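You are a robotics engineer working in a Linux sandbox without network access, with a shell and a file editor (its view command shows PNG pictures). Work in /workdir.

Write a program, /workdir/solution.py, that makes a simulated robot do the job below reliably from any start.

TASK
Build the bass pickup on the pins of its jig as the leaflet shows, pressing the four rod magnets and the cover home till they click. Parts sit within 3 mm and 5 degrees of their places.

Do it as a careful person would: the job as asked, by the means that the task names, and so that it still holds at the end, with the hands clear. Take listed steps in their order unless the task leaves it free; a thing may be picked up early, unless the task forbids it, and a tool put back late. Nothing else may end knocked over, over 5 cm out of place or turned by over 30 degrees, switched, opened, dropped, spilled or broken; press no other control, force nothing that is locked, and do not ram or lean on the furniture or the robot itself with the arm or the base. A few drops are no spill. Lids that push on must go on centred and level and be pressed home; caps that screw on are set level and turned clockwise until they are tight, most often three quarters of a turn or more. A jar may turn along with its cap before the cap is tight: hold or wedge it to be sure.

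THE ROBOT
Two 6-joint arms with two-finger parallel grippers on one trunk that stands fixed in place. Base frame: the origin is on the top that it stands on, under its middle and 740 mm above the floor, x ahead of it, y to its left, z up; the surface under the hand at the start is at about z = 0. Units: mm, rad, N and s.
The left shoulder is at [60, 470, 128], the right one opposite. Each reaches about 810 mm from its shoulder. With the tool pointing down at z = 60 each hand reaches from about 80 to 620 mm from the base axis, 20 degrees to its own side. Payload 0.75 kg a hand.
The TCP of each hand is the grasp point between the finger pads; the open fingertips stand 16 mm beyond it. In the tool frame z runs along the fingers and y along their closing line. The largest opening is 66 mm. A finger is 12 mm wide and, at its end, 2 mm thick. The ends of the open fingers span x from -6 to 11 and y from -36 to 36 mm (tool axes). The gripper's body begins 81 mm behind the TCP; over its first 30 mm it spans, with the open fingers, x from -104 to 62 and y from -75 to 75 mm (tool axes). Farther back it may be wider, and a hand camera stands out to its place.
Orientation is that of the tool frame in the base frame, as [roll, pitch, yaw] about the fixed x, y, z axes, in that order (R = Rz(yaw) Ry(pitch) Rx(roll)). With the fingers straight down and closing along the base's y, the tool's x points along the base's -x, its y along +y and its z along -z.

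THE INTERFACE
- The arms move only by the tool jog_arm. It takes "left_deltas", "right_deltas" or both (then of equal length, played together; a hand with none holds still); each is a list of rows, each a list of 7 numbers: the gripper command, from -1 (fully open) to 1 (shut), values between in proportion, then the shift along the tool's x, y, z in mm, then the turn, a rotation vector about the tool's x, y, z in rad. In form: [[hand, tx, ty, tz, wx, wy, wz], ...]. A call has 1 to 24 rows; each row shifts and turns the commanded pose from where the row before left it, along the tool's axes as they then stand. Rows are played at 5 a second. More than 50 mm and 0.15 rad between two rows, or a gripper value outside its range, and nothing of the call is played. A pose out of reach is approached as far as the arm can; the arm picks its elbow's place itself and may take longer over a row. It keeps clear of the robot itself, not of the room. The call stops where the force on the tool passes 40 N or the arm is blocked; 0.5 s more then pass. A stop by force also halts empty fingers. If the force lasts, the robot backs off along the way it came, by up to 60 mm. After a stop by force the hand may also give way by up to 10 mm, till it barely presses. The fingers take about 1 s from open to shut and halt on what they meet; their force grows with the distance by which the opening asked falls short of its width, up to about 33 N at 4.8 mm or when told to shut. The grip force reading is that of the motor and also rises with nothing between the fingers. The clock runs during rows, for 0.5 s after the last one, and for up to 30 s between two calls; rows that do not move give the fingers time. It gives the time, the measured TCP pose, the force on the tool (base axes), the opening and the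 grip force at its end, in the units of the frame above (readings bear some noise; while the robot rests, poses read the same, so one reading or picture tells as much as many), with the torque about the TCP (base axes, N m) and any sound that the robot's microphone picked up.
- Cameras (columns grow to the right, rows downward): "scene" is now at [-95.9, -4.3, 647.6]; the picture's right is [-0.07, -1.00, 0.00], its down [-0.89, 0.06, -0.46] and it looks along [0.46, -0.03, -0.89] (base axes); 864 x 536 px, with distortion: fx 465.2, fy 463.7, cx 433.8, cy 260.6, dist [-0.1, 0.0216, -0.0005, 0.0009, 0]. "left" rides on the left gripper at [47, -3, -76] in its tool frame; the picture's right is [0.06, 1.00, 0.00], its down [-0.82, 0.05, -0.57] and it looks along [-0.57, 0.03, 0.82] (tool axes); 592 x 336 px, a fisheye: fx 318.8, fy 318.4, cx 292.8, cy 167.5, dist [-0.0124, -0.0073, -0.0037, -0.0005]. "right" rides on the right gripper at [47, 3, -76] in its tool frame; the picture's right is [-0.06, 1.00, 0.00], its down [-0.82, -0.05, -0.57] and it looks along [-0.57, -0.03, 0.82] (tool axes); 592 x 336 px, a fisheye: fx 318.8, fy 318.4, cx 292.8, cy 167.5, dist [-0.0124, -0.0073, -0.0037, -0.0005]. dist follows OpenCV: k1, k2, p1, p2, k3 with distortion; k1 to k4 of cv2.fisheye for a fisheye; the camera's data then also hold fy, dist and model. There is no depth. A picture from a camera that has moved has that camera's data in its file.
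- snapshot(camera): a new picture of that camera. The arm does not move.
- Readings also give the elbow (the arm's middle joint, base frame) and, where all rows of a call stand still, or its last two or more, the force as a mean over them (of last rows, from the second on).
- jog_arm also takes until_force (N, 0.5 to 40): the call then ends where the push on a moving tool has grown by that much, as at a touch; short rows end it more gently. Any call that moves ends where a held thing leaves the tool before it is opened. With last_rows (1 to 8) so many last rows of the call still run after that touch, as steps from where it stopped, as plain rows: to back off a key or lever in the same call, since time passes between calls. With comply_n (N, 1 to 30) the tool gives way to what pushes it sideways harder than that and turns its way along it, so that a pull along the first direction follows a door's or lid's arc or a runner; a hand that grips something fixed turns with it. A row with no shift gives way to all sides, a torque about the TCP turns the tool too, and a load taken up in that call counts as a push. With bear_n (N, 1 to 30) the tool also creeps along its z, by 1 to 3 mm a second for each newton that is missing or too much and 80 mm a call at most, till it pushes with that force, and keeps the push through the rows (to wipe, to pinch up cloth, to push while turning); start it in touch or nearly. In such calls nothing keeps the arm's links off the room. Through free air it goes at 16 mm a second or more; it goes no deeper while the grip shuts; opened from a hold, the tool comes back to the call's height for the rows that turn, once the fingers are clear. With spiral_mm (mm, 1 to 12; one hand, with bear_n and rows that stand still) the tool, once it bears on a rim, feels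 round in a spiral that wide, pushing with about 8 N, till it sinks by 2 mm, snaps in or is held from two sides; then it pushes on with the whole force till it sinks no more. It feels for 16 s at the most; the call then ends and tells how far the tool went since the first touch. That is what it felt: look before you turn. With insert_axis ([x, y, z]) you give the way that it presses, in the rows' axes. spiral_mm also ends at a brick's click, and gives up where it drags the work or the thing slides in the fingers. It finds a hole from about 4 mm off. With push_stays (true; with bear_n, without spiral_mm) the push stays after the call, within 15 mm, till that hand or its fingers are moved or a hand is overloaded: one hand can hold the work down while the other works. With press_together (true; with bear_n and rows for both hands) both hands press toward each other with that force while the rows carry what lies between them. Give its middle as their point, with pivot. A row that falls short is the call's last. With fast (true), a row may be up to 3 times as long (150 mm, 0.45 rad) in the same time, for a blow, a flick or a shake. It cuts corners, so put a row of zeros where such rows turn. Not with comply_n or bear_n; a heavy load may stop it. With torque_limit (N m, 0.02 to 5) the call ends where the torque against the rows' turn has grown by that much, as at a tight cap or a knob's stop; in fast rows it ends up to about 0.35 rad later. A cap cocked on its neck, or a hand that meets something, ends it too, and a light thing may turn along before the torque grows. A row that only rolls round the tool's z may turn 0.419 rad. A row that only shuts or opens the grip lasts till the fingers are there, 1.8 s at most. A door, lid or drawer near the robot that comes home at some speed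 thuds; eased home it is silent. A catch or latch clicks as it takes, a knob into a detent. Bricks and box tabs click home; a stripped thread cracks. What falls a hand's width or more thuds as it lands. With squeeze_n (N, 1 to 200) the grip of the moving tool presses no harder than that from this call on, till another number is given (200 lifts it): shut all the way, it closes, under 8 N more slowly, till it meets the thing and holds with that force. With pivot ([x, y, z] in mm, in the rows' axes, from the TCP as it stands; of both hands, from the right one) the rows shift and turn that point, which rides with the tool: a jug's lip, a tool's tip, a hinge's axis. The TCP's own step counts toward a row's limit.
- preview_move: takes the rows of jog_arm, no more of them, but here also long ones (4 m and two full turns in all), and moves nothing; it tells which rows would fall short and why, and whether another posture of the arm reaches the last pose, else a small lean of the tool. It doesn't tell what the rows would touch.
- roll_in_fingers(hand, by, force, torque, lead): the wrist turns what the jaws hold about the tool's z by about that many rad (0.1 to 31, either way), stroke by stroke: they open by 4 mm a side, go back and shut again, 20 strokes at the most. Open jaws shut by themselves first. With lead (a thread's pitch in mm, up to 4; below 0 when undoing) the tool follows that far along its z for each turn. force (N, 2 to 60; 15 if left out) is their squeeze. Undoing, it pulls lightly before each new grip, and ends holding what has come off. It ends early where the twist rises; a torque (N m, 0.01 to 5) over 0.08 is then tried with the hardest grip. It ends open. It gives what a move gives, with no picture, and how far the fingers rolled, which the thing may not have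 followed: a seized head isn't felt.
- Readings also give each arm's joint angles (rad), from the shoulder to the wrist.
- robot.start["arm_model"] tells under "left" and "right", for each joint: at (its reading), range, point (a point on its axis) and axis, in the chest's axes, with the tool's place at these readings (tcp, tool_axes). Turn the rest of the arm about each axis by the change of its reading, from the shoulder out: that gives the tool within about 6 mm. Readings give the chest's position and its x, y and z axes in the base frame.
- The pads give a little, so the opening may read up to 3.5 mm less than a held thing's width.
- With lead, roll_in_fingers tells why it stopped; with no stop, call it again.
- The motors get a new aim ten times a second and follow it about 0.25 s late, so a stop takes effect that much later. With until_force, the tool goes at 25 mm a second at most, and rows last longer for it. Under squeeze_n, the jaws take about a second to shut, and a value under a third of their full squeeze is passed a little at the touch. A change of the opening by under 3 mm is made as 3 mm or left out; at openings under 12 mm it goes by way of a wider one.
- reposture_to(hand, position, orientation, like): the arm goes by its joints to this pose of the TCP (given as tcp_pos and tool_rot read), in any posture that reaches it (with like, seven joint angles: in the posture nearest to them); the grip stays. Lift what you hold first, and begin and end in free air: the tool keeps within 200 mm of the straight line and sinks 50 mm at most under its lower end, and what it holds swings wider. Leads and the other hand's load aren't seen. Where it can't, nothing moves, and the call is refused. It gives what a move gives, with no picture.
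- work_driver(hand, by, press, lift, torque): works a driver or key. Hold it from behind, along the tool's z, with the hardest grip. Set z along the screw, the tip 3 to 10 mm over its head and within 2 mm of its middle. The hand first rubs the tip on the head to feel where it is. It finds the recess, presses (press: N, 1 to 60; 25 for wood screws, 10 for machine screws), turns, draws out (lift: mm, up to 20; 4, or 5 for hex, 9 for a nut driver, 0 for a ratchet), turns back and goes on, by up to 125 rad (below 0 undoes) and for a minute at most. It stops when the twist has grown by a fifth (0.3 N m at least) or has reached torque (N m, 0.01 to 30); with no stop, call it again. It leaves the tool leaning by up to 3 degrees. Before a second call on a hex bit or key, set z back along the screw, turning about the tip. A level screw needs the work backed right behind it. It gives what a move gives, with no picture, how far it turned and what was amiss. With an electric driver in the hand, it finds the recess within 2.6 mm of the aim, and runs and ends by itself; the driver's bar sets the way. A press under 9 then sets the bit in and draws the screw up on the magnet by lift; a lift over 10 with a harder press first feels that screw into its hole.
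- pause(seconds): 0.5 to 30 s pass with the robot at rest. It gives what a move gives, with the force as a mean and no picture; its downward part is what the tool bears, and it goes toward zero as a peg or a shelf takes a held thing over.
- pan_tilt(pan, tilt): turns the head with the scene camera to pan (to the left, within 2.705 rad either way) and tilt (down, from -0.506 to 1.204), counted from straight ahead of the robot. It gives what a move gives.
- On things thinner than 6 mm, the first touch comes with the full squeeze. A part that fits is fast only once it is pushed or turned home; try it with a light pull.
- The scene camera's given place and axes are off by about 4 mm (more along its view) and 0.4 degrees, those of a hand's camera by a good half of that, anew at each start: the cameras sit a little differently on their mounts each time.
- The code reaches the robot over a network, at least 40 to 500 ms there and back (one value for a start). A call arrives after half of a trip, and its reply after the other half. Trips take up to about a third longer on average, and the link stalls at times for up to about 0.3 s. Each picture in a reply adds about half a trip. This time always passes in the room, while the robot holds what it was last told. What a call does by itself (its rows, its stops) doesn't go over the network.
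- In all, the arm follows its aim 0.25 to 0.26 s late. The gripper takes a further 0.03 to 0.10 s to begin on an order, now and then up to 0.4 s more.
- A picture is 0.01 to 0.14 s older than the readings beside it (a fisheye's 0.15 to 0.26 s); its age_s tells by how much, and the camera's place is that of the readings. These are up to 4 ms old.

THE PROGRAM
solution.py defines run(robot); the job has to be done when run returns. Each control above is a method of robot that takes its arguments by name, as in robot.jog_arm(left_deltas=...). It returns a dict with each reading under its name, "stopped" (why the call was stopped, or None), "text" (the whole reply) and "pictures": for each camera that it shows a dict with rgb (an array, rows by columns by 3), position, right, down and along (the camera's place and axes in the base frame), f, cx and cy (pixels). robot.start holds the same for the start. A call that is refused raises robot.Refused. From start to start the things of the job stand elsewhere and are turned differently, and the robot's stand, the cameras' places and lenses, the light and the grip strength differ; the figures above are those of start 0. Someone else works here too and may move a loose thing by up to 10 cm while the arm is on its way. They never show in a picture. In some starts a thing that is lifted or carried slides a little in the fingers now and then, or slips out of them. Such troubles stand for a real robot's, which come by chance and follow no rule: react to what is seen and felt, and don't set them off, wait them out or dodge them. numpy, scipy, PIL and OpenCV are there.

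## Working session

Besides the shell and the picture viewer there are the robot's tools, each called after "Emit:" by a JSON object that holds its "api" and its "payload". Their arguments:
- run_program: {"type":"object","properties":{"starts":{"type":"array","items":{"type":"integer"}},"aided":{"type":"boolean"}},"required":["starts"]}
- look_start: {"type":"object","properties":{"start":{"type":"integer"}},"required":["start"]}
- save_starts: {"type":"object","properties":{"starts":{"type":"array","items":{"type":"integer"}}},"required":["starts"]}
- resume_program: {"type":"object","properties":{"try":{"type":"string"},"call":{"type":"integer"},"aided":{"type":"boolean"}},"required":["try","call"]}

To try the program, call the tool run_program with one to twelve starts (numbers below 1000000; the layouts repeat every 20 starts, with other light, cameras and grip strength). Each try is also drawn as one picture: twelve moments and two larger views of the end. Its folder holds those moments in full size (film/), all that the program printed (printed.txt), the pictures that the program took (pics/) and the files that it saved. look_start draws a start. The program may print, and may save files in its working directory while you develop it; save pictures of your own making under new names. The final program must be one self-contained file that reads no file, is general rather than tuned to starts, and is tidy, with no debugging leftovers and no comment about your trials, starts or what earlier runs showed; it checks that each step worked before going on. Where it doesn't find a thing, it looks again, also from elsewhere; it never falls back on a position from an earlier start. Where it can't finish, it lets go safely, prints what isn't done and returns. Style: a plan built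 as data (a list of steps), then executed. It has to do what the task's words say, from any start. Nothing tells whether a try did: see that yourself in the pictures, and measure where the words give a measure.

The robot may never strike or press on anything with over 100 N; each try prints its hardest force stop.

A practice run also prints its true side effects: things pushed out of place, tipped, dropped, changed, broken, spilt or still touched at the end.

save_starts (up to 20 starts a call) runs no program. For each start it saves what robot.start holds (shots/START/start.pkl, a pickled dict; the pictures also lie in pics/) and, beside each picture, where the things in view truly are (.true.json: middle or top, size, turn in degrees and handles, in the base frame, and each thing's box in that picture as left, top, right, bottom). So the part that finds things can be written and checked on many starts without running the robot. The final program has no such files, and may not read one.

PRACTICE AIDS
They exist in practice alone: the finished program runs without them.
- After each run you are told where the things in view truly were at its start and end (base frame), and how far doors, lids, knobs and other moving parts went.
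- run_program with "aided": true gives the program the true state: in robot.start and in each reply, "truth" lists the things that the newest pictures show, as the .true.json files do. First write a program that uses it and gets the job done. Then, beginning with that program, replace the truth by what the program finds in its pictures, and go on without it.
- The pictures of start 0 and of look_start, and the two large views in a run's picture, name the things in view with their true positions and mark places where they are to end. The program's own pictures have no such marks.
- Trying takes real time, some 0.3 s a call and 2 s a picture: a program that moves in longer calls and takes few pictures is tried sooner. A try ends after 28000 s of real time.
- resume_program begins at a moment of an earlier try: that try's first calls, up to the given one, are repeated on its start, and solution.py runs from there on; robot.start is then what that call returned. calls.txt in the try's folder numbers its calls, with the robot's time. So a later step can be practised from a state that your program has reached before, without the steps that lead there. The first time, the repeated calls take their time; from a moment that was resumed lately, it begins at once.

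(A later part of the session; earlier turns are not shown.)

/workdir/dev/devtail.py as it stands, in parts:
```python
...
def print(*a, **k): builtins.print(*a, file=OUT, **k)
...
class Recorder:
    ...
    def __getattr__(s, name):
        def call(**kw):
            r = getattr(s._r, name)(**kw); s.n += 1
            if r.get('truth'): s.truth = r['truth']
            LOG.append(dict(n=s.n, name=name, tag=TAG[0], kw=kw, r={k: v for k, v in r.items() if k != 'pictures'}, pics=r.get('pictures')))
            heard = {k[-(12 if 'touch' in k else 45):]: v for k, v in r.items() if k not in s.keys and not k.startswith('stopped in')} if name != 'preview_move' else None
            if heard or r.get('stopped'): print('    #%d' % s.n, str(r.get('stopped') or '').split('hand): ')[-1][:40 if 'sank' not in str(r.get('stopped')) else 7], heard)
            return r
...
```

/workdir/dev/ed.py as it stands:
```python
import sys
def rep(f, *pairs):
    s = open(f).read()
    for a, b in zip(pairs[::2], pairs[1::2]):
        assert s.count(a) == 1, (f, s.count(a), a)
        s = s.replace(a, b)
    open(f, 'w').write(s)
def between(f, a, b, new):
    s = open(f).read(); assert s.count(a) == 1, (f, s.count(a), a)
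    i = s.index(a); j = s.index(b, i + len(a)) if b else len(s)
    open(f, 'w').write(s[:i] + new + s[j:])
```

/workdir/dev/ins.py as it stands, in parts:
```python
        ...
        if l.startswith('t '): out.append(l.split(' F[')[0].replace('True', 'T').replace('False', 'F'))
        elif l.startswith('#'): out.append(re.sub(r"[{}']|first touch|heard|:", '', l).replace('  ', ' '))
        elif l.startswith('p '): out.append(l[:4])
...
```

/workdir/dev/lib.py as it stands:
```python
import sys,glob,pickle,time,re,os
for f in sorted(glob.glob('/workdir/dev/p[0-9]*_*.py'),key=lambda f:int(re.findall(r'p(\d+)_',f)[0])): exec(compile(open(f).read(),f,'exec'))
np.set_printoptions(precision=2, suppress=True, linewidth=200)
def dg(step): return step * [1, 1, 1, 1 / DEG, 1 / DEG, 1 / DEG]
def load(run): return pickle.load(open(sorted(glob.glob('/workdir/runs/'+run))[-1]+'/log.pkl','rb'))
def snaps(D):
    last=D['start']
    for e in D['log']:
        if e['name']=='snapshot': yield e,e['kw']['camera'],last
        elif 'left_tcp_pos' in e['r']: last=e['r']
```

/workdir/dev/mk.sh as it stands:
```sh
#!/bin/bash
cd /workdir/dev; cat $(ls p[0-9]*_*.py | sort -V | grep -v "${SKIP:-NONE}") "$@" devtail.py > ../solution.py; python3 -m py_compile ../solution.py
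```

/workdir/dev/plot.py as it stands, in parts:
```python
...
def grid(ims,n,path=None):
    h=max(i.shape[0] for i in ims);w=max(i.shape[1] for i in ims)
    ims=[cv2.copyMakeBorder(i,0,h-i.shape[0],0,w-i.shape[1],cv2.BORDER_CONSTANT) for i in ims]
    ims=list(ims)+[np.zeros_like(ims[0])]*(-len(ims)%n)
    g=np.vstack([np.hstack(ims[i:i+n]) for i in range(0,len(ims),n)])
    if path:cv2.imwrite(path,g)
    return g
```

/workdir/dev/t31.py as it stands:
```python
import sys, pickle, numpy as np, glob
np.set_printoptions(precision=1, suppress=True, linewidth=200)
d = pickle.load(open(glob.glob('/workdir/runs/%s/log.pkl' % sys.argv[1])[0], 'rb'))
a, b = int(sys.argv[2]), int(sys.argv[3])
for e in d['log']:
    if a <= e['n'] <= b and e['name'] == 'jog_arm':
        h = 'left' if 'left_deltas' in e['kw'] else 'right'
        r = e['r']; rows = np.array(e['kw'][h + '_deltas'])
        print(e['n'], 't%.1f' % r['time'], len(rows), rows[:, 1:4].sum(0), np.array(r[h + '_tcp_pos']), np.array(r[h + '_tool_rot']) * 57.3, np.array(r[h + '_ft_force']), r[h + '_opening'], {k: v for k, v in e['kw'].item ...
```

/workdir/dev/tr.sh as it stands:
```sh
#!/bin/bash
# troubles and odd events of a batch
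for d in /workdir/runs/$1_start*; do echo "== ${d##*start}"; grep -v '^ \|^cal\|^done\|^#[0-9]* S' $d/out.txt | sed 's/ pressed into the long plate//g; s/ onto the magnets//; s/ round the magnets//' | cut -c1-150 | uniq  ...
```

Emit:
{"api": "run_program", "payload": {"starts": [129,137,139,133,120,125,124,122,123,126,127,138], "aided": true}}

```text
start 129: the program ran to its end; ended at 1799 s after 1070 calls; force stops 0; side effects: none; picture: runs/034_start129/film.png
truly, at the start (base frame, mm): long bobbin plate middle [274.0, 154.0, 17.0], turned -105.0 degrees; copper coil middle [273.0, -164.0, 6.0], turned 142.0 degrees; short bobbin plate middle [352.0, 133.0, 17.0], turned -105.0 degrees; rod magnet middle [480.0, -53.0, 5.0], turned -84.0 degrees; rod magnet middle [259.0, -13.0, 5.0], turned -91.0 degrees; rod magnet middle [446.0, -94.0, 5.0], turned 138.0 degrees; rod magnet middle [181.0, -77.0, 5.0], turned -89.0 degrees; oval pickup cover middle [439.0, -235.0, 8.0], turned -122.0 degrees; ribbed parts board middle [313.0, 143.0, 8.0], turned -105.0 degrees; magnet rack middle [300.0, -290.0, 7.0], turned -90.0 degrees; leaflet middle [625.0, -143.0, 133.0], turned -89.0 degrees
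truly, at the end (base frame, mm): long bobbin plate middle [370.0, -70.0, 31.0], turned 90.0 degrees; copper coil middle [371.0, -69.0, 38.0], turned -90.0 degrees; short bobbin plate middle [373.0, -69.0, 50.0], turned 83.0 degrees; rod magnet middle [370.0, -79.0, 40.0], turned -62.0 degrees; oval pickup cover middle [439.0, -235.0, 8.0], turned -122.0 degrees; magnet rack middle [300.0, -290.0, 7.0], turned -90.0 degrees; ribbed parts board middle [313.0, 143.0, 8.0], turned -105.0 degrees; short tone bar middle [250.0, 810.0, 7.0], turned 0.0 degrees

start 137: the program ran to its end; ended at 688 s after 487 calls; force stops 0; side effects: none; picture: runs/034_start137/film.png
truly, at the start (base frame, mm): long bobbin plate middle [206.0, 162.0, 17.0], turned -99.0 degrees; copper coil middle [490.0, -34.0, 6.0], turned -74.0 degrees; short bobbin plate middle [285.0, 150.0, 17.0], turned -99.0 degrees; rod magnet middle [297.0, -39.0, 5.0], turned -153.0 degrees; rod magnet middle [255.0, -174.0, 13.0], turned -53.0 degrees; rod magnet middle [466.0, -145.0, 5.0], turned 36.0 degrees; rod magnet middle [387.0, -92.0, 5.0], turned 89.0 degrees; oval pickup cover middle [252.0, -339.0, 8.0], turned 38.0 degrees; magnet rack middle [270.0, -151.0, 7.0], turned -60.0 degrees; ribbed parts board middle [246.0, 156.0, 8.0], turned -99.0 degrees; leaflet middle [642.0, 106.0, 133.0], turned -88.0 degrees
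truly, at the end (base frame, mm): long bobbin plate middle [370.0, 30.0, 31.0], turned -90.0 degrees; copper coil middle [371.0, 30.0, 38.0], turned -89.0 degrees; short bobbin plate middle [370.0, 31.0, 44.0], turned 90.0 degrees; rod magnet middle [370.0, 21.0, 40.0], turned -75.0 degrees; rod magnet middle [370.0, 2.0, 40.0], turned -102.0 degrees; rod magnet middle [370.0, 59.0, 40.0], turned -105.0 degrees; rod magnet middle [370.0, 40.0, 40.0], turned -72.0 degrees; oval pickup cover middle [370.0, 30.0, 40.0], turned -90.0 degrees; ribbed parts board middle [246.0, 156.0, 8.0], turned -99.0 degrees; magnet rack middle [268.0, -151.0, 7.0], turned -62.0 degrees

start 139: the program ran to its end; ended at 953 s after 649 calls; force stops 0; side effects: none; picture: runs/034_start139/film.png
truly, at the start (base frame, mm): long bobbin plate middle [155.0, 149.0, 17.0], turned -113.0 degrees; copper coil middle [201.0, -137.0, 6.0], turned 30.0 degrees; short bobbin plate middle [229.0, 119.0, 17.0], turned -113.0 degrees; rod magnet middle [329.0, -257.0, 5.0], turned 50.0 degrees; rod magnet middle [188.0, -326.0, 5.0], turned -76.0 degrees; rod magnet middle [454.0, -224.0, 5.0], turned 148.0 degrees; rod magnet middle [399.0, -255.0, 5.0], turned -41.0 degrees; oval pickup cover middle [399.0, -151.0, 8.0], turned -103.0 degrees; ribbed parts board middle [192.0, 134.0, 8.0], turned -113.0 degrees; magnet rack middle [250.0, -290.0, 7.0], turned -90.0 degrees; leaflet middle [604.0, -115.0, 133.0], turned -94.0 degrees
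truly, at the end (base frame, mm): long bobbin plate middle [320.0, -70.0, 31.0], turned -90.0 degrees; short bobbin plate middle [321.0, -70.0, 44.0], turned -90.0 degrees; rod magnet middle [320.0, -42.0, 40.0], turned -90.0 degrees; rod magnet middle [320.0, -99.0, 40.0], turned -62.0 degrees; rod magnet middle [320.0, -61.0, 40.0], turned -60.0 degrees; rod magnet middle [320.0, -80.0, 40.0], turned 118.0 degrees; oval pickup cover middle [320.0, -70.0, 40.0], turned -90.0 degrees; magnet rack middle [250.0, -290.0, 7.0], turned -90.0 degrees; short tone bar middle [200.0, 810.0, 7.0], turned 0.0 degrees; ribbed parts board middle [192.0, 134.0, 8.0], turned -113.0 degrees

start 133: the program ran to its end; ended at 926 s after 587 calls; force stops 0; side effects: none; picture: runs/034_start133/film.png
truly, at the start (base frame, mm): long bobbin plate middle [245.0, 147.0, 17.0], turned -51.0 degrees; copper coil middle [225.0, -92.0, 6.0], turned 161.0 degrees; short bobbin plate middle [307.0, 197.0, 17.0], turned -51.0 degrees; rod magnet middle [450.0, -84.0, 5.0], turned -12.0 degrees; rod magnet middle [311.0, -51.0, 5.0], turned -79.0 degrees; rod magnet middle [386.0, -249.0, 5.0], turned 107.0 degrees; rod magnet middle [223.0, -163.0, 5.0], turned 116.0 degrees; oval pickup cover middle [490.0, -443.0, 8.0], turned 133.0 degrees; ribbed parts board middle [276.0, 172.0, 8.0], turned -51.0 degrees; leaflet middle [598.0, -82.0, 133.0], turned -86.0 degrees; magnet rack middle [300.0, -290.0, 7.0], turned -90.0 degrees
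truly, at the end (base frame, mm): long bobbin plate middle [370.0, -70.0, 31.0], turned 90.0 degrees; short bobbin plate middle [370.0, -70.0, 44.0], turned 89.0 degrees; rod magnet middle [370.0, -41.0, 40.0], turned -106.0 degrees; rod magnet middle [370.0, -60.0, 40.0], turned -104.0 degrees; rod magnet middle [370.0, -79.0, 40.0], turned -95.0 degrees; rod magnet middle [370.0, -98.0, 40.0], turned -137.0 degrees; oval pickup cover middle [370.0, -70.0, 40.0], turned 90.0 degrees; magnet rack middle [300.0, -290.0, 7.0], turned -90.0 degrees; ribbed parts board middle [276.0, 172.0, 8.0], turned -51.0 degrees

start 120: the program ran to its end; ended at 1108 s after 750 calls; force stops 0; side effects: none; picture: runs/034_start120/film.png
truly, at the start (base frame, mm): long bobbin plate middle [326.0, 187.0, 17.0], turned -94.0 degrees; copper coil middle [407.0, 69.0, 6.0], turned -7.0 degrees; short bobbin plate middle [406.0, 181.0, 17.0], turned -94.0 degrees; rod magnet middle [297.0, 49.0, 5.0], turned 12.0 degrees; rod magnet middle [460.0, -171.0, 5.0], turned -114.0 degrees; rod magnet middle [459.0, -259.0, 5.0], turned -48.0 degrees; rod magnet middle [516.0, -124.0, 5.0], turned -24.0 degrees; oval pickup cover middle [184.0, 5.0, 8.0], turned -115.0 degrees; ribbed parts board middle [366.0, 184.0, 8.0], turned -94.0 degrees; magnet rack middle [430.0, -279.0, 7.0], turned -51.0 degrees; leaflet middle [657.0, -37.0, 133.0], turned -95.0 degrees
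truly, at the end (base frame, mm): long bobbin plate middle [370.0, -70.0, 31.0], turned 90.0 degrees; short bobbin plate middle [370.0, -70.0, 44.0], turned 90.0 degrees; rod magnet middle [370.0, -42.0, 40.0], turned -84.0 degrees; rod magnet middle [370.0, -80.0, 40.0], turned -65.0 degrees; rod magnet middle [370.0, -99.0, 40.0], turned -29.0 degrees; rod magnet middle [370.0, -61.0, 40.0], turned -71.0 degrees; oval pickup cover middle [370.0, -70.0, 40.0], turned -90.0 degrees; magnet rack middle [429.0, -279.0, 7.0], turned -51.0 degrees; ribbed parts board middle [366.0, 184.0, 8.0], turned -94.0 degrees

start 125: the program ran to its end; ended at 750 s after 527 calls; force stops 0; side effects: none; picture: runs/034_start125/film.png
truly, at the start (base frame, mm): long bobbin plate middle [149.0, 248.0, 17.0], turned -109.0 degrees; copper coil middle [246.0, -130.0, 6.0], turned -86.0 degrees; short bobbin plate middle [224.0, 221.0, 17.0], turned -109.0 degrees; rod magnet middle [120.0, 44.0, 5.0], turned -122.0 degrees; rod magnet middle [291.0, -31.0, 5.0], turned -177.0 degrees; rod magnet middle [454.0, -241.0, 5.0], turned 112.0 degrees; rod magnet middle [155.0, -79.0, 5.0], turned 73.0 degrees; oval pickup cover middle [345.0, -268.0, 8.0], turned 86.0 degrees; leaflet middle [462.0, 128.0, 133.0], turned -77.0 degrees; magnet rack middle [150.0, -190.0, 7.0], turned -90.0 degrees; ribbed parts board middle [186.0, 234.0, 8.0], turned -109.0 degrees
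truly, at the end (base frame, mm): long bobbin plate middle [220.0, 30.0, 31.0], turned 90.0 degrees; copper coil middle [220.0, 30.0, 38.0], turned -89.0 degrees; short bobbin plate middle [220.0, 31.0, 44.0], turned -89.0 degrees; rod magnet middle [220.0, 40.0, 40.0], turned -44.0 degrees; rod magnet middle [220.0, 21.0, 40.0], turned -38.0 degrees; rod magnet middle [220.0, 2.0, 40.0], turned -75.0 degrees; rod magnet middle [220.0, 59.0, 40.0], turned -105.0 degrees; oval pickup cover middle [220.0, 30.0, 40.0], turned 90.0 degrees; ribbed parts board middle [186.0, 234.0, 8.0], turned -109.0 degrees; magnet rack middle [150.0, -190.0, 7.0], turned -90.0 degrees; leaflet middle [462.0, 128.0, 133.0], turned -77.0 degrees

start 124: the program ran to its end; ended at 734 s after 527 calls; force stops 0; side effects: none; picture: runs/034_start124/film.png
truly, at the start (base frame, mm): long bobbin plate middle [286.0, 248.0, 17.0], turned -62.0 degrees; copper coil middle [343.0, -136.0, 6.0], turned 15.0 degrees; short bobbin plate middle [357.0, 285.0, 17.0], turned -62.0 degrees; rod magnet middle [274.0, -308.0, 5.0], turned 43.0 degrees; rod magnet middle [164.0, -46.0, 5.0], turned 147.0 degrees; rod magnet middle [451.0, 99.0, 5.0], turned 33.0 degrees; rod magnet middle [440.0, -72.0, 5.0], turned -55.0 degrees; oval pickup cover middle [406.0, 71.0, 8.0], turned -90.0 degrees; magnet rack middle [250.0, -190.0, 7.0], turned -90.0 degrees; leaflet middle [593.0, 9.0, 133.0], turned -86.0 degrees; ribbed parts board middle [322.0, 266.0, 8.0], turned -62.0 degrees
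truly, at the end (base frame, mm): long bobbin plate middle [320.0, 30.0, 31.0], turned -90.0 degrees; short bobbin plate middle [320.0, 29.0, 44.0], turned -90.0 degrees; rod magnet middle [320.0, 58.0, 40.0], turned -89.0 degrees; rod magnet middle [320.0, 1.0, 40.0], turned -88.0 degrees; rod magnet middle [320.0, 20.0, 40.0], turned -90.0 degrees; rod magnet middle [320.0, 39.0, 40.0], turned -117.0 degrees; oval pickup cover middle [320.0, 30.0, 40.0], turned 90.0 degrees; ribbed parts board middle [322.0, 266.0, 8.0], turned -62.0 degrees; magnet rack middle [250.0, -190.0, 7.0], turned -90.0 degrees

start 122: the program ran to its end; ended at 923 s after 582 calls; force stops 0; side effects: none; picture: runs/034_start122/film.png
truly, at the start (base frame, mm): long bobbin plate middle [306.0, 349.0, 17.0], turned -116.0 degrees; copper coil middle [464.0, 75.0, 6.0], turned -161.0 degrees; short bobbin plate middle [378.0, 314.0, 17.0], turned -116.0 degrees; rod magnet middle [173.0, 76.0, 5.0], turned 43.0 degrees; rod magnet middle [197.0, -41.0, 5.0], turned 16.0 degrees; rod magnet middle [209.0, 74.0, 5.0], turned -26.0 degrees; rod magnet middle [283.0, 64.0, 5.0], turned 39.0 degrees; oval pickup cover middle [406.0, -77.0, 8.0], turned 40.0 degrees; ribbed parts board middle [342.0, 332.0, 8.0], turned -116.0 degrees; magnet rack middle [300.0, -140.0, 7.0], turned -90.0 degrees
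truly, at the end (base frame, mm): long bobbin plate middle [370.0, 80.0, 31.0], turned -90.0 degrees; short bobbin plate middle [371.0, 79.0, 44.0], turned 90.0 degrees; rod magnet middle [370.0, 108.0, 40.0], turned -105.0 degrees; rod magnet middle [370.0, 70.0, 40.0], turned -91.0 degrees; rod magnet middle [370.0, 51.0, 40.0], turned -121.0 degrees; rod magnet middle [370.0, 89.0, 40.0], turned -135.0 degrees; oval pickup cover middle [370.0, 80.0, 40.0], turned 90.0 degrees; ribbed parts board middle [342.0, 332.0, 8.0], turned -116.0 degrees; magnet rack middle [300.0, -140.0, 7.0], turned -90.0 degrees

start 123: the program ran to its end; ended at 973 s after 615 calls; force stops 0; side effects: none; picture: runs/034_start123/film.png
truly, at the start (base frame, mm): long bobbin plate middle [195.0, 182.0, 17.0], turned -59.0 degrees; copper coil middle [320.0, -325.0, 6.0], turned 59.0 degrees; short bobbin plate middle [263.0, 223.0, 17.0], turned -59.0 degrees; rod magnet middle [183.0, 49.0, 5.0], turned 47.0 degrees; rod magnet middle [327.0, -178.0, 5.0], turned 63.0 degrees; rod magnet middle [215.0, -422.0, 5.0], turned 156.0 degrees; rod magnet middle [47.0, -220.0, 5.0], turned -6.0 degrees; oval pickup cover middle [131.0, -163.0, 8.0], turned -10.0 degrees; ribbed parts board middle [229.0, 203.0, 8.0], turned -59.0 degrees; leaflet middle [492.0, 15.0, 133.0], turned -94.0 degrees; magnet rack middle [200.0, -290.0, 7.0], turned -90.0 degrees
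truly, at the end (base frame, mm): long bobbin plate middle [270.0, -70.0, 31.0], turned 90.0 degrees; short bobbin plate middle [270.0, -71.0, 44.0], turned 91.0 degrees; rod magnet middle [270.0, -80.0, 40.0], turned -78.0 degrees; rod magnet middle [270.0, -61.0, 40.0], turned -60.0 degrees; rod magnet middle [270.0, -42.0, 40.0], turned -75.0 degrees; rod magnet middle [270.0, -99.0, 40.0], turned -135.0 degrees; oval pickup cover middle [270.0, -70.0, 40.0], turned 90.0 degrees; magnet rack middle [200.0, -290.0, 7.0], turned -90.0 degrees; ribbed parts board middle [229.0, 203.0, 8.0], turned -59.0 degrees

start 126: the program ran to its end; ended at 756 s after 477 calls; force stops 0; side effects: none; picture: runs/034_start126/film.png
truly, at the start (base frame, mm): long bobbin plate middle [120.0, 211.0, 17.0], turned -109.0 degrees; copper coil middle [284.0, -224.0, 6.0], turned 166.0 degrees; short bobbin plate middle [196.0, 185.0, 17.0], turned -109.0 degrees; rod magnet middle [136.0, -109.0, 5.0], turned 83.0 degrees; rod magnet middle [311.0, -301.0, 5.0], turned 77.0 degrees; rod magnet middle [310.0, -395.0, 5.0], turned -12.0 degrees; rod magnet middle [205.0, -343.0, 5.0], turned -128.0 degrees; oval pickup cover middle [312.0, -130.0, 8.0], turned 123.0 degrees; leaflet middle [463.0, 50.0, 133.0], turned -90.0 degrees; ribbed parts board middle [158.0, 198.0, 8.0], turned -109.0 degrees; magnet rack middle [150.0, -240.0, 7.0], turned -90.0 degrees
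truly, at the end (base frame, mm): long bobbin plate middle [220.0, -20.0, 31.0], turned -90.0 degrees; copper coil middle [220.0, -20.0, 38.0], turned -90.0 degrees; short bobbin plate middle [220.0, -20.0, 44.0], turned -90.0 degrees; rod magnet middle [220.0, -10.0, 40.0], turned -75.0 degrees; rod magnet middle [220.0, -29.0, 40.0], turned -77.0 degrees; rod magnet middle [220.0, 9.0, 40.0], turned -46.0 degrees; rod magnet middle [220.0, -48.0, 40.0], turned -18.0 degrees; oval pickup cover middle [220.0, -20.0, 40.0], turned 90.0 degrees; magnet rack middle [150.0, -240.0, 7.0], turned -90.0 degrees; ribbed parts board middle [158.0, 198.0, 8.0], turned -109.0 degrees

start 127: the program ran to its end; ended at 810 s after 578 calls; force stops 0; side effects: none; picture: runs/034_start127/film.png
truly, at the start (base frame, mm): long bobbin plate middle [249.0, 256.0, 17.0], turned -112.0 degrees; copper coil middle [103.0, 12.0, 6.0], turned 9.0 degrees; short bobbin plate middle [323.0, 226.0, 17.0], turned -112.0 degrees; rod magnet middle [357.0, -100.0, 5.0], turned -18.0 degrees; rod magnet middle [447.0, -261.0, 5.0], turned -115.0 degrees; rod magnet middle [293.0, -132.0, 5.0], turned -65.0 degrees; rod magnet middle [179.0, 41.0, 5.0], turned 173.0 degrees; oval pickup cover middle [310.0, -217.0, 8.0], turned -98.0 degrees; leaflet middle [536.0, 55.0, 133.0], turned -90.0 degrees; magnet rack middle [200.0, -190.0, 7.0], turned -90.0 degrees; ribbed parts board middle [286.0, 241.0, 8.0], turned -112.0 degrees
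truly, at the end (base frame, mm): long bobbin plate middle [270.0, 30.0, 31.0], turned -90.0 degrees; copper coil middle [271.0, 31.0, 38.0], turned 90.0 degrees; short bobbin plate middle [270.0, 31.0, 44.0], turned -90.0 degrees; rod magnet middle [270.0, 21.0, 40.0], turned -77.0 degrees; rod magnet middle [270.0, 59.0, 40.0], turned -56.0 degrees; rod magnet middle [270.0, 40.0, 40.0], turned -76.0 degrees; rod magnet middle [270.0, 2.0, 40.0], turned -15.0 degrees; oval pickup cover middle [270.0, 30.0, 40.0], turned -90.0 degrees; ribbed parts board middle [286.0, 241.0, 8.0], turned -112.0 degrees; magnet rack middle [200.0, -190.0, 7.0], turned -90.0 degrees

start 138: the program ran to its end; ended at 682 s after 524 calls; force stops 0; side effects: none; picture: runs/034_start138/film.png
truly, at the start (base frame, mm): long bobbin plate middle [231.0, 178.0, 17.0], turned -77.0 degrees; copper coil middle [392.0, -301.0, 6.0], turned 19.0 degrees; short bobbin plate middle [309.0, 195.0, 17.0], turned -77.0 degrees; rod magnet middle [167.0, -288.0, 5.0], turned 17.0 degrees; rod magnet middle [379.0, -204.0, 5.0], turned 147.0 degrees; rod magnet middle [442.0, -249.0, 5.0], turned -87.0 degrees; rod magnet middle [210.0, -76.0, 5.0], turned 118.0 degrees; oval pickup cover middle [254.0, -360.0, 8.0], turned -4.0 degrees; ribbed parts board middle [270.0, 186.0, 8.0], turned -77.0 degrees; magnet rack middle [250.0, -240.0, 7.0], turned -90.0 degrees; leaflet middle [592.0, -9.0, 133.0], turned -89.0 degrees
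truly, at the end (base frame, mm): long bobbin plate middle [320.0, -20.0, 31.0], turned 90.0 degrees; short bobbin plate middle [320.0, -20.0, 44.0], turned 89.0 degrees; rod magnet middle [320.0, -49.0, 40.0], turned -60.0 degrees; rod magnet middle [320.0, -30.0, 40.0], turned 31.0 degrees; rod magnet middle [320.0, -11.0, 40.0], turned -87.0 degrees; rod magnet middle [320.0, 8.0, 40.0], turned 13.0 degrees; oval pickup cover middle [320.0, -20.0, 40.0], turned 90.0 degrees; magnet rack middle [250.0, -240.0, 7.0], turned -90.0 degrees; ribbed parts board middle [270.0, 186.0, 8.0], turned -77.0 degrees
```

```bash
cd /workdir/dev; ./tr.sh 034; sed -n '/done: coil/,$p' /workdir/runs/034_start129/out.txt | cut -c1-150 | sed 's/  */ /g' | grep -v '^ t [TF][a-z]* [1-3] \[[^F]*$' | head -70
```

```text
== 120
 l #64 m0.79 slid [-1.4 -0. 4. 0.9]
 #84 the force on the tool changed by as much {}
 #143 the force on the tool changed by as much {}
 #194 the force on the tool changed by as much {}
 #250 the force on the tool changed by as much {}
 #292 the force on the tool changed by as much {}
 #349 the force on the tool changed by as much {}
 #411 the force on the tool changed by as much {}
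== 122
magnet 4: the magnet is not where it was
 #95 the force on the tool changed by as much {}
 #150 the force on the tool changed by as much {}
 #199 the force on the tool changed by as much {}
 #260 the force on the tool changed by as much {}
 #278 the force on the tool changed by as much {}
 #324 the force on the tool changed by as much {}
 #379 the force on the tool changed by as much {}
 #423 the force on the tool changed by as much {}
== 123
coil: the coil is not where it was
 #91 the force on the tool changed by as much {}
 #138 the force on the tool changed by as much {}
 #186 the force on the tool changed by as much {}
 #238 the force on the tool changed by as much {}
 #277 the force on the tool changed by as much {}
 #282 the force on the tool changed by as much {}
 #337 the force on the tool changed by as much {}
 #352 the force on the tool changed by as much {}
== 124
 #77 the force on the tool changed by as much {}
 #79 the force on the tool changed by as much {}
 #129 the force on the tool changed by as much {}
 l #161 m0.67 slid [-3.6 0.2 1.5 -0.5]
 #181 the force on the tool changed by as much {}
 #222 the force on the tool changed by as much {}
 #227 the force on the tool changed by as much {}
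 #287 the force on the tool changed by as much {}
== 125
 #82 the force on the tool changed by as much {}
 #135 the force on the tool changed by as much {}
 l #174 m0.57 slid [-2.2 -0.3 2.9 -4.7]
 #187 the force on the tool changed by as much {}
 #250 the force on the tool changed by as much {}
 #294 the force on the tool changed by as much {}
 #348 the force on the tool changed by as much {}
 #414 the force on the tool changed by as much {}
== 126
 #87 the force on the tool changed by as much {}
 #89 the force on the tool changed by as much {}
 #140 the force on the tool changed by as much {}
 #191 the force on the tool changed by as much {}
 #192 the force on the tool changed by as much {}
 l #229 m0.57 slid [-1.3 0.1 2.5 0.3]
 #245 the force on the tool changed by as much {}
 #292 the force on the tool changed by as much {}
== 127
 #76 the force on the tool changed by as much {}
 #131 the force on the tool changed by as much {}
 #184 the force on the tool changed by as much {}
 #231 the force on the tool changed by as much {}
 #265 the force on the tool changed by as much {}
 #270 the force on the tool changed by as much {}
 #325 the force on the tool changed by as much {}
 #393 the force on the tool changed by as much {}
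== 129
magnet 3: the magnet is not where it was
short plate: the left arm did not arrive: stopped in row 8 (left hand): the held thing left the tool; the commanded pose is now the measured one
11 short plate: no short plate is to be seen
stopped: gave up after 12 attempts (no short plate is to be seen); not done: short plate, cover pressed on
 l #72 m0.78 slid [-0.6 0.1 6. 1.5]
 #96 the force on the tool changed by as much {}
 #150 the force on the tool changed by as much {}
 #211 the force on the tool changed by as much {}
 #250 the force on the tool changed by as much {}
 #255 the force on the tool changed by as much {}
 #297 the force on the tool changed by as much {}
 #302 the force on the tool changed by as much {}
== 133
magnet 4: the magnet is not where it was
 #91 the force on the tool changed by as much {}
 #93 the force on the tool changed by as much {}
 #143 the force on the tool changed by as much {}
 #198 the force on the tool changed by as much {}
 l #241 m0.58 slid [-0.8 -0.3 1.8 -4.6]
 #261 the force on the tool changed by as much {}
 #279 the force on the tool changed by as much {}
 #324 the force on the tool changed by as much {}
== 137
 #89 the force on the tool changed by as much {}
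 #142 the force on the tool changed by as much {}
 #192 the force on the tool changed by as much {}
 l #229 m0.58 slid [-1.3 -0.1 2.8 -4.1]
 #249 the force on the tool changed by as much {}
 #315 the force on the tool changed by as much {}
 #374 the force on the tool changed by as much {}
 #420 the force on the tool changed by as much {}
== 138
magnet 3: the magnet is not where it was
 #87 the force on the tool changed by as much {}
 #137 the force on the tool changed by as much {}
 #189 the force on the tool changed by as much {}
 #205 the force on the tool changed by as much {}
 #253 the force on the tool changed by as much {}
 #290 the force on the tool changed by as much {}
 #341 the force on the tool changed by as much {}
 l #368 m0.88 slid [-0.4 -0.2 2.2 0.1]
== 139
magnet 2: the magnet is not where it was
 #89 the force on the tool changed by as much {}
 #136 the force on the tool changed by as much {}
 #155 the force on the tool changed by as much {}
 #203 the force on the tool changed by as much {}
 #256 the force on the tool changed by as much {}
 #307 the force on the tool changed by as much {}
 #312 the force on the tool changed by as much {}
 #360 the force on the tool changed by as much {}
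done: coil round the magnets
#624 SEAT short plate left h255 l20 r0.0 a0 g14 e0 cost 1.1 at [355. 133. 16.]
 s #626 short m0.95 [ 0.3 0.3 -0.9 -0.5]
 s #626 parts m0.98 [-0.1 0.3 0.1 0.1]
 s #628 short m0.94 [-0. -0.1 0. -0. ]
 t True 4 [-0.1 0.3 -0.5 -0.1 0.2 0.4]
 s #633 short m0.90 [-0.1 0.1 0.1 -0.1]
 g 24.8 [ 0.1 -0. 13.9]
 #640 the held thing left the tool; the comman {}
short plate onto the magnets: the left arm did not arrive: stopped in row 8 (left hand): the held thing left the tool; the commanded pose is now the m
short plate onto the magnets: no short plate is to be seen
short plate onto the magnets: no short plate is to be seen
short plate onto the magnets: no short plate is to be seen
short plate onto the magnets: no short plate is to be seen
short plate onto the magnets: no short plate is to be seen
short plate onto the magnets: no short plate is to be seen
short plate onto the magnets: no short plate is to be seen
short plate onto the magnets: no short plate is to be seen
short plate onto the magnets: no short plate is to be seen
short plate onto the magnets: no short plate is to be seen
short plate onto the magnets: no short plate is to be seen
stopped: gave up after 12 attempts (no short plate is to be seen); not done: short plate onto the magnets, cover pressed on
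```

```bash
cd /workdir/dev; python3 - <<'E'
from ed import *
rep('devtail.py',"            if heard or r.get('stopped'): print(","            if heard or r.get('stopped') and 'until_force' not in kw: print(")
E
sed -i 's/\\|force" \$d/\\|passed" $d/' tr.sh; python3 t31.py 034_start129 633 644 | cut -c1-200; python3 - <<'E'
from lib import *
D=load('034_start129')
for e in D['log']:
    if 636<=e['n']<=641: print(e['n'],e['name'],e['r'].get('heard'),[(t['centre'],t['yaw'],t['tilt']) for t in e['r'].get('truth',[]) if t['name'].startswith('short bob')])
ims=[e['pics']['scene']['rgb'] for e in D['log'] if e['name']=='snapshot' and e['kw']['camera']=='scene' and e['n']>640]
hs=[e['pics'][e['kw']['camera']]['rgb'] for e in D['log'] if e['name']=='snapshot' and e['kw']['camera']!='scene' and e['n']>640][:6]
from plot import grid
a=cv2.resize(ims[0][130:298,370:666,::-1],None,fx=2,fy=2,interpolation=cv2.INTER_CUBIC)
grid([a]+[h[:,:,::-1] for h in hs[:5]],3,'/workdir/v/a.png')
E
```

```text
634 t911.2 8 [0. 0. 0.] [352.2 133.7  30.6] [-177.2  -20.1   73.5] [ 0.4 -1.6  5.6] 24.8 {}  
635 t912.7 4 [ 20.1  -0.2 -67.4] [353.3 131.5  79.5] [-177.   -20.    73.6] [ 0.2  1.5 -5.8] 24.8 {}  
638 t918.9 24 [-81.2 -55.8  -8.2] [364.7  12.8  91.8] [-175.1   -1.4 -166.1] [-5.4  8.2 -0.9] 24.8 {}  
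639 t924.4 24 [ 29.5 -43.4   4.4] [370.4 -42.6  96.8] [-176.2  -16.5 -108.9] [-10.   14.3  -3.1] 24.8 {}  
640 t927.0 8 [15.7 -4.6 -0.1] [371.7 -57.3 102.4] [178.6 -20.3 -91.4] [ 3.2 -3.7  2.4] 0.0 {}  opped in row 8 (left hand): the held thing left the tool; the commanded pose is now the measured one
642 t932.4 23 [-187.8  256.5 -319.6] [287.5 471.  282.6] [-178.5   11.3 -179.8] [ 5.7 -0.2  4.9] 65.7 {}  
636 snapshot None [([354.0, 130.0, 66.0], -105.0, 1)]
637 preview_move None [([354.0, 130.0, 66.0], -105.0, 1)]
638 jog_arm None [([363.0, 5.0, 77.0], 17.0, 22)]
639 jog_arm None [([368.0, -53.0, 83.0], 74.0, 8)]
640 jog_arm None [([373.0, -69.0, 50.0], 83.0, 18)]
641 preview_move None [([373.0, -69.0, 50.0], 83.0, 18)]
```

View /workdir/v/a.png

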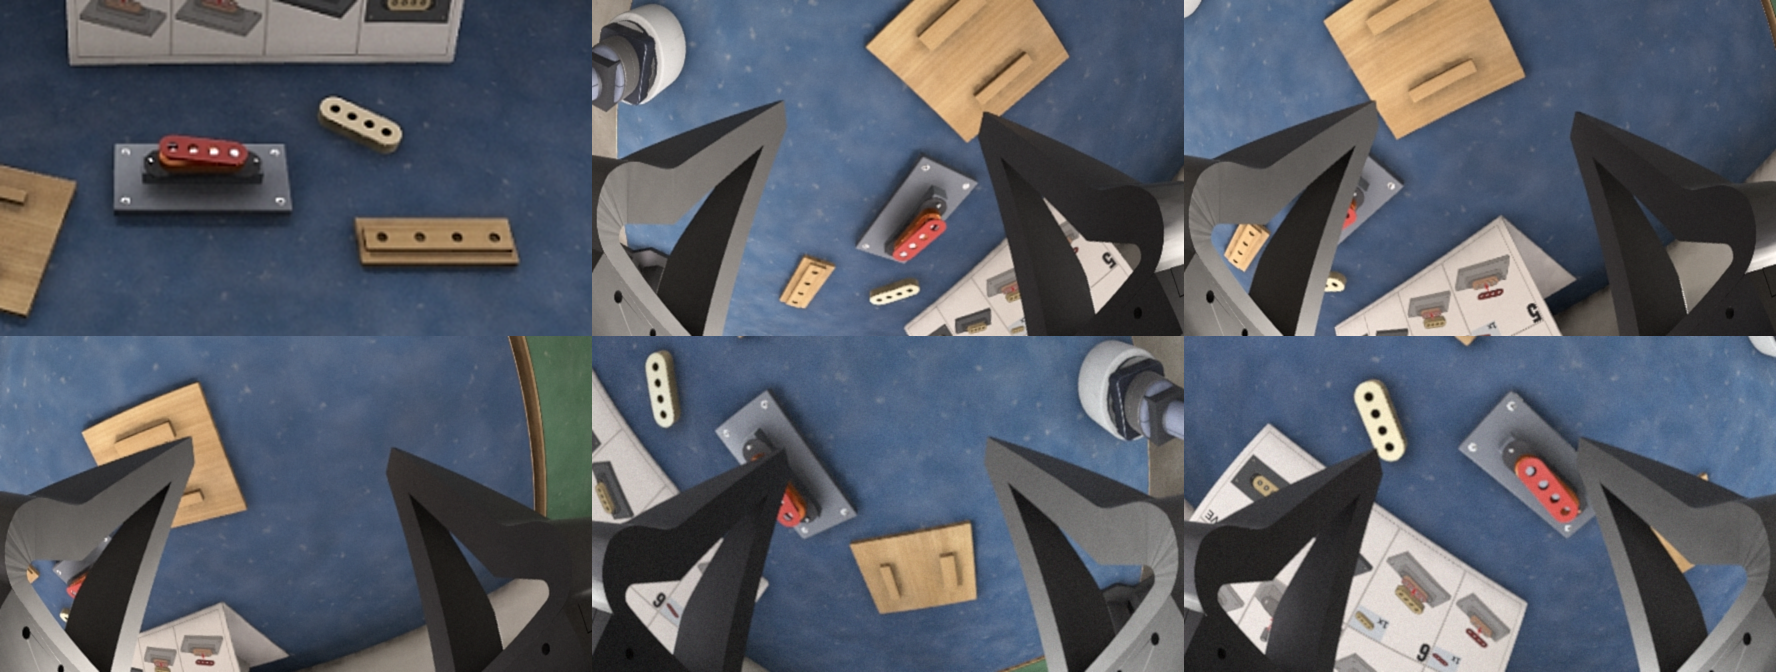

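```bash
cd /workdir/dev; cat > t48.py <<'E'
import glob,re,sys,numpy as np
n=0
for d in sorted(glob.glob('/workdir/runs/03[024]_*')+glob.glob('/workdir/runs/02[6-9]_*')+sum([glob.glob('/workdir/runs/%s_*'%a) for a in sys.argv[1:]],[])):
    try: L=open(d+'/out.txt').read().split('\n')
    except: continue
    k=0
    for l in L:
        m=re.match(r'#\d+ (SEAT|STAGE) (.*?) (left|right) h\d+ l(-?\d+)',l)
        if m: cur=m.groups()
        if l.startswith('  g '): g=re.sub(' +',' ',l); k+=1; n+=1
        if l.startswith('  l ') or 'left the tool' in l and l[0]==' ': print(d[-12:],k,cur[0][:2],cur[1],cur[3],g,re.sub(' +',' ',l))
print(n)
E
python3 t48.py
```

```text
028_start106 4 SE magnet -40  g 8.0 [ 2.5 0. 16.8]  l #378 m0.46 slid [-0.6 -0.3 1.9 0.4]
028_start118 6 SE magnet -40  g 7.8 [ 3.1 0. 16.1]  l #381 m0.53 slid [-1.6 -0.2 3.1 -5.9]
030_start100 4 SE magnet -35  g 7.8 [ 2.9 -0. 15.7]  l #245 m0.63 slid [-0.9 -0.1 1.8 -0.2]
030_start100 7 SE coil -20  g 23.9 [ 8.4 0. 18.8]  l #387 m0.80 slid [ 0.7 -0.3 -1.9 1.6]
030_start104 5 SE magnet -40  g 8.0 [ 2.7 0. 15.4]  l #295 m0.57 slid [ 1.5 0. -1. -0.1]
030_start104 5 SE magnet -40  g 8.0 [ 2.7 0. 15.4]  l #303 m0.56 slid [ 1. 0. -1.4 -0.5]
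030_start104 6 SE magnet -40  g 8.0 [ 2.6 0. 15.3]  l #399 m0.59 slid [ 1.7 0.1 -1.4 -0.5]
030_start104 7 SE magnet -40  g 8.0 [ 2.9 0. 16.1]  l #482 m0.54 slid [ 1.6 0. -1.5 4.6]
030_start104 7 SE magnet -40  g 8.0 [ 2.9 0. 16.1]  l #488 m0.67 slid [ 1.5 -0. -0.6 0.2]
030_start104 7 SE magnet -40  g 8.0 [ 2.9 0. 16.1]  l #498 m0.56 slid [ 0.9 -0. -1.2 -2.2]
030_start104 7 SE magnet -40  g 8.0 [ 2.9 0. 16.1]  l #506 m0.42 slid [-1.8 0.2 2.8 2.1]
030_start105 2 SE magnet -40  g 7.9 [ 2.5 0. 15.7]  l #120 m0.65 slid [-0.9 0. 1.3 0.3]
032_start108 8 SE magnet -40  g 8.0 [ 3.5 -0. 16.4]  l #401 m0.59 slid [-2.2 0.1 -0.3 -8.5]
032_start109 4 SE magnet -35  g 8.1 [ 6.3 -0. 16. ]  l #451 m0.69 slid [ 0.8 0. -2.4 -0.8]
032_start111 8 SE short plate 0  g 24.9 [ 4.3 -0. 14.3]  l #420 m0.83 slid [-0.2 0. 2.3 0.1]
032_start114 3 SE magnet -35  g 8.2 [ 1.7 0. 16. ]  l #210 m0.45 slid [1.4 0.4 1.9 5.4]
032_start114 3 SE magnet -35  g 8.2 [ 1.7 0. 16. ]  l #230 m0.45 slid [ 0.1 -0.1 3.2 9. ]
032_start115 8 SE short plate 0  g 24.8 [ 3.5 0. 13.4]  l #460 m0.89 slid [ 0. -0. 1.6 0.1]
032_start116 9 SE coil -10  g 23.9 [ 5.7 -0. 19.5]  l #431 m0.83 slid [ 0.4 -0.1 3.3 -1. ]
032_start116 10 SE short plate 0  g 24.8 [ 2.4 -0. 13. ]  l #491 m0.85 slid [-0.1 0. 1.5 0.4]
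032_start119 2 SE magnet -40  g 8.0 [ 3.1 0. 16.6]  l #117 m0.70 slid [-0.7 -0.1 1.4 0. ]
032_start121 1 SE long plate 10  g 30.8 [ 1.7 0. 13.3]  l #67 m0.84 slid [-0.6 0. 2.5 0.6]
032_start121 6 SE magnet -40  g 8.0 [ 1.6 0. 15.8]  l #332 m0.54 slid [1.3 0.1 2. 5.6]
034_start120 1 SE long plate 20  g 30.8 [ 1.7 -0. 12.4]  l #64 m0.79 slid [-1.4 -0. 4. 0.9]
034_start124 3 SE magnet -35  g 8.1 [ 3.3 0. 15.3]  l #161 m0.67 slid [-3.6 0.2 1.5 -0.5]
034_start125 3 SE magnet -35  g 8.0 [ 0.8 0. 16.8]  l #174 m0.57 slid [-2.2 -0.3 2.9 -4.7]
034_start126 4 SE magnet -40  g 8.0 [ 0.5 0. 16.9]  l #229 m0.57 slid [-1.3 0.1 2.5 0.3]
034_start129 1 SE long plate 20  g 30.7 [ 0.3 -0. 12. ]  l #72 m0.78 slid [-0.6 0.1 6. 1.5]
034_start129 12 SE short plate 20  g 24.8 [ 0.1 -0. 13.9]  #640 the held thing left the tool; the comman {}
034_start133 4 SE magnet -40  g 7.8 [ 1.9 -0. 15.9]  l #241 m0.58 slid [-0.8 -0.3 1.8 -4.6]
034_start133 9 SE cover 0  g 31.0 [ 3.6 -0. 19.4]  l #577 m0.90 slid [-1.5 -0. -0.7 -8.6]
034_start137 4 SE magnet -35  g 8.1 [ 1.9 0. 16. ]  l #229 m0.58 slid [-1.3 -0.1 2.8 -4.1]
034_start138 7 SE coil 0  g 24.0 [ 4.2 0. 18.7]  l #368 m0.88 slid [-0.4 -0.2 2.2 0.1]
309
```

```bash
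cd /workdir/dev; sed -i "s/        elif l.startswith('#'): out/        elif 'changed by' in l: pass\n        elif l.startswith('#'): out/" ins.py; python3 ins.py 03[24] short 200; echo; python3 ins.py 034 long 200; echo; python3 ins.py 034 coil 200;  echo; python3 ins.py 034 cover 200
```

```text
108 ll0 | t T 12 [-1.1 -0.4 2.9 -0.1 0.5 -0.1] | p 6 
110 ll0 | t T 12 [0.8 0.9 4.3 -0.4 0.4 -0. ] | p 6  | p 9 
111 ll0 | t T 8 [-0.1 0.1 6.3 0.4 -0.2 0. ] | #433  [-1.2, 0.7, -1.7]
112 ll0 | t T 14 [0.6 0.4 2.5 -0.3 0.4 0.2] | p 6 
113 ll20 | t T 13 [-0.8 -0.1 0.2 0.2 -0. -0.1]
114 ll0 | t T 9 [0.7 0.4 5.9 0.7 -0.7 -0.5] | #585 it sank  [-1.3, 1.8, -6.3]
115 ll0 | t T 14 [0.8 -0.1 2.1 0.1 -0.1 -0.2] | p 6 
116 ll0 | t T 10 [0.4 0.8 2. 0.5 -0.9 -0. ] | p 6 
121 ll10 | t T 12 [-0.4 -0. 3.6 -0. 0.1 -0.2] | p 6 
120 ll-20 | t T 7 [0.9 0.6 6. 0.4 -0.3 0.1] | #452  [1.1, -0.4, 0.0], pop | p 6  | t F 3 [-0.5 -0.1 -1.5 0.2 0.3 -0.1] | t T 21 [1. 0.6 -0.1 0.9 -1.3 0.2] | t T 11 [0.1 -0.2 -0.8 -0.3 -0.4 -0. ] | p 12 | t T 10 [0.6 -0.3 -0.3 -0.3 -0.2 0. ] | p 12 | t T 14 [1.1 -1.3 -0.6 0.4 0.4 -0.2] | p 12 | #577 snap | t T 10 [0.7 -0.6 -0.6 -0.5 -0.6 0.2] | p 12
122 ll0 | t T 8 [-0. 0.9 5.9 -0.4 0.9 -0.3] | #421 it sank  [0.2, 0.2, -5.3]
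123 ll10 | t T 10 [-0.7 -0.3 4. 0.5 -0.2 0.4] | p 6  | p 9  | #487 snap | t T 9 [-0.8 1.3 -0.6 0.4 0.4 0.1] | p 12 | #507 snap | t T 12 [-0.5 0.9 -0.2 0.4 0.1 -0.4] | p 12 | #529 snap | t T 10 [-0.7 1.2 -0.4 0.3 0.4 0.1] | p 12 | #548 snap | t T 9 [-0.1 0.9 -0.4 0.5 0.3 0.2] | p 12
124 ll0 | t T 8 [0.9 0.5 4.6 -0.6 1.2 -0.1] | #476 it sank  [-1.4, -0.1, -4.5]
125 ll0 | t T 8 [0.1 0.4 4.6 -0.2 0.4 -0.2] | #458 it sank  [0.6, -0.5, -2.8]
126 ll0 | t T 13 [-0.6 -0.2 3.1 0.3 -0.6 -0.1] | p 6 
127 ll0 | t T 12 [0.5 0.7 4.8 0.2 0.2 -0.2] | #438  [-1.0, 0.0, -4.4], pop | t T 7 [-0.6 -1.3 -1. -0.3 0.3 -0. ] | p 12 | t T 9 [-0.5 -0.8 -0.9 -0.8 0.3 -0. ] | p 12 | t T 9 [-0.4 -0.5 -0.7 -0.4 0.1 -0.2] | p 12 | #518 snap | t T 10 [0.1 0.2 -0.4 -0.6 0.3 -0.1] | p 12
129 ll20 | #640 the held thing left the tool; the comman  | e commanded pose is now the measured one | he magnets: no short plate is to be seen | he magnets: no short plate is to be seen | he magnets: no 
133 ll20 | t T 8 [-0. -0.1 4. 0. 0.2 -0.1] | p 6  | #486 pop | p 9  | t T 12 [0.2 -0.5 1.3 -0.8 -0.3 0.4] | p 12 | #538 snap | t T 14 [1.2 -1.4 1.2 0. 0.1 0.1] | p 12
137 ll0 | t T 11 [0.1 0.1 2.8 0.3 -0.8 0. ] | p 6 
138 ll0 | t T 11 [0. -0.1 2.4 0.2 -0.1 -0.1]
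139 ll10 | t T 19 [-0.5 -0.3 0.4 -0.8 1.3 0.2]

120 ll20 | t T 13 [-0.5 -0.5 7.9 -0.2 -0.3 -0.2] | #82 it sank  [-0.2, 0.5, -6.9]
122 ll0 | t T 20 [2.1 1.5 9.2 0.2 0.4 -0.1] | #93 it sank  [-1.3, 3.0, -8.4]
123 ll10 | t T 21 [-0.2 -0.4 0.5 -0.3 -0.2 0.1]
124 ll0 | t T 6 [0.3 0.3 8.1 -0.2 0. -0.3] | #76  [0.1, 0.8, -1.2]
125 ll0 | t T 10 [0.6 0.3 8.2 -0.4 0.2 0.2] | #80 it sank  [-0.8, 1.2, -7.4]
126 ll10 | t T 16 [-0. -0.1 2. 0.2 -1.1 -0.1] | p 6 
127 ll0 | t T 7 [0.5 0.6 8.5 0.1 0. -0.1] | #74 it sank  [-0.5, 0.6, -7.4]
129 ll20 | t T 19 [-0.3 0.1 0.9 0. -0.4 -0.1]
133 ll20 | t T 16 [-0.4 -0.1 7.2 -0. -0.1 -0.2] | #90  [-0.3, 0.2, -1.2]
137 ll0 | t T 19 [-0.8 -0.3 0.9 -0.5 0.3 0.1]
138 ll0 | t T 18 [-0.5 -0.5 1. 0.3 -0.2 0. ]
139 ll10 | t T 17 [-0.8 -0.2 0.5 -0.2 0.8 0.1]

120 ll-20 | t T 25 [1. 0.6 -1. 0.7 -0.9 -0.2]
122 ll0 | t T 23 [0.3 0.9 1.3 -0.6 1. -0.1]
123 rl0 | t T 32 [1. -0.7 -0.2 0.3 0.5 -0.1]
124 rl0 | t T 19 [-0.6 0.2 0.2 0.5 0.8 -0. ]
125 rl0 | t T 34 [2.1 -0.4 0.2 -0.1 -0.2 -0.4]
126 rl0 | t T 30 [1.3 -0.8 0.1 0.3 0.8 -0.3]
127 ll30 | t T 31 [-1.7 -1. 0.8 0.1 0.4 0.2]
129 rl0 | t T 25 [-0.7 0.9 -0. -0.2 -0.3 0. ]
133 rl0 | t T 27 [0.2 -0.1 -0.7 0.3 0.5 -0.3]
137 ll30 | t T 26 [-0.8 -0.3 0. 0.2 -0.5 0. ]
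138 rl0 | t T 38 [1.3 -0.7 -0.1 0.2 0.4 -0.1]
139 rl0 | t T 34 [1.4 -1. -0.6 0.2 0.4 -0.1]

120 ll20 | t T 19 [-0.3 -0. 1.5 -0.1 0.4 0. ] | #631 pop, snap | p 28 | t T 8 [0.2 0.1 -1.3 -0.8 -0.5 0.1] | p 30 | t T 9 [0.4 -0.1 -0.3 -0.8 -0.7 0. ] | p 12 | t T 9 [0.7 -1.1 -0.6 -0.5 -0.6 -0.2] | p 12
122 rl-20 | t T 17 [1.5 -0.6 1.5 -0.4 -0.5 0. ] | #475 pop, pop, pop, snap, pop | p 28 | t T 7 [0.3 -0.1 -1.6 0.4 -0.6 -0.7] | p 30 | #517 snap | t T 9 [0.6 0.6 -1.1 0.3 -0.3 0. ] | p 12 | #538 snap | t T
123 rl10 | t T 24 [0.8 -0.3 1.4 0.2 0.5 -0.1] | #606 snap | p 28
124 ll0 | t T 5 [0.3 0.1 13. -0.3 0.2 -0.1] | #519 it sank  [0.5, -0.3, -12.7], snap
125 rl0 | t T 25 [1.4 -0.3 1.7 0.2 0. 0.2] | #518 snap | p 28
126 rl0 | t T 29 [0.2 0. 1.8 0.3 0.4 -0.2] | #468 snap | p 28
127 rl0 | t T 20 [0.5 -0.1 1.9 0.1 -0.1 -0.1] | #569 snap | p 28
133 rl0 | t T 3 [-1.6 1.1 13.3 0.2 0.8 0.3] | #576 it sank  [0.7, 0.0, -6.4] | #578 snap | p 28
137 rl10 | t T 21 [-0.6 0.4 1.3 -0.2 -0.2 -0.3] | #478 snap | p 28
138 rl0 | t T 28 [1.1 -0.2 1.8 0.6 0.6 -0. ] | #515 snap | p 28
139 rl0 | t T 24 [1.3 -0.2 1.3 0.5 0.6 -0. ] | #640 snap | p 28
```

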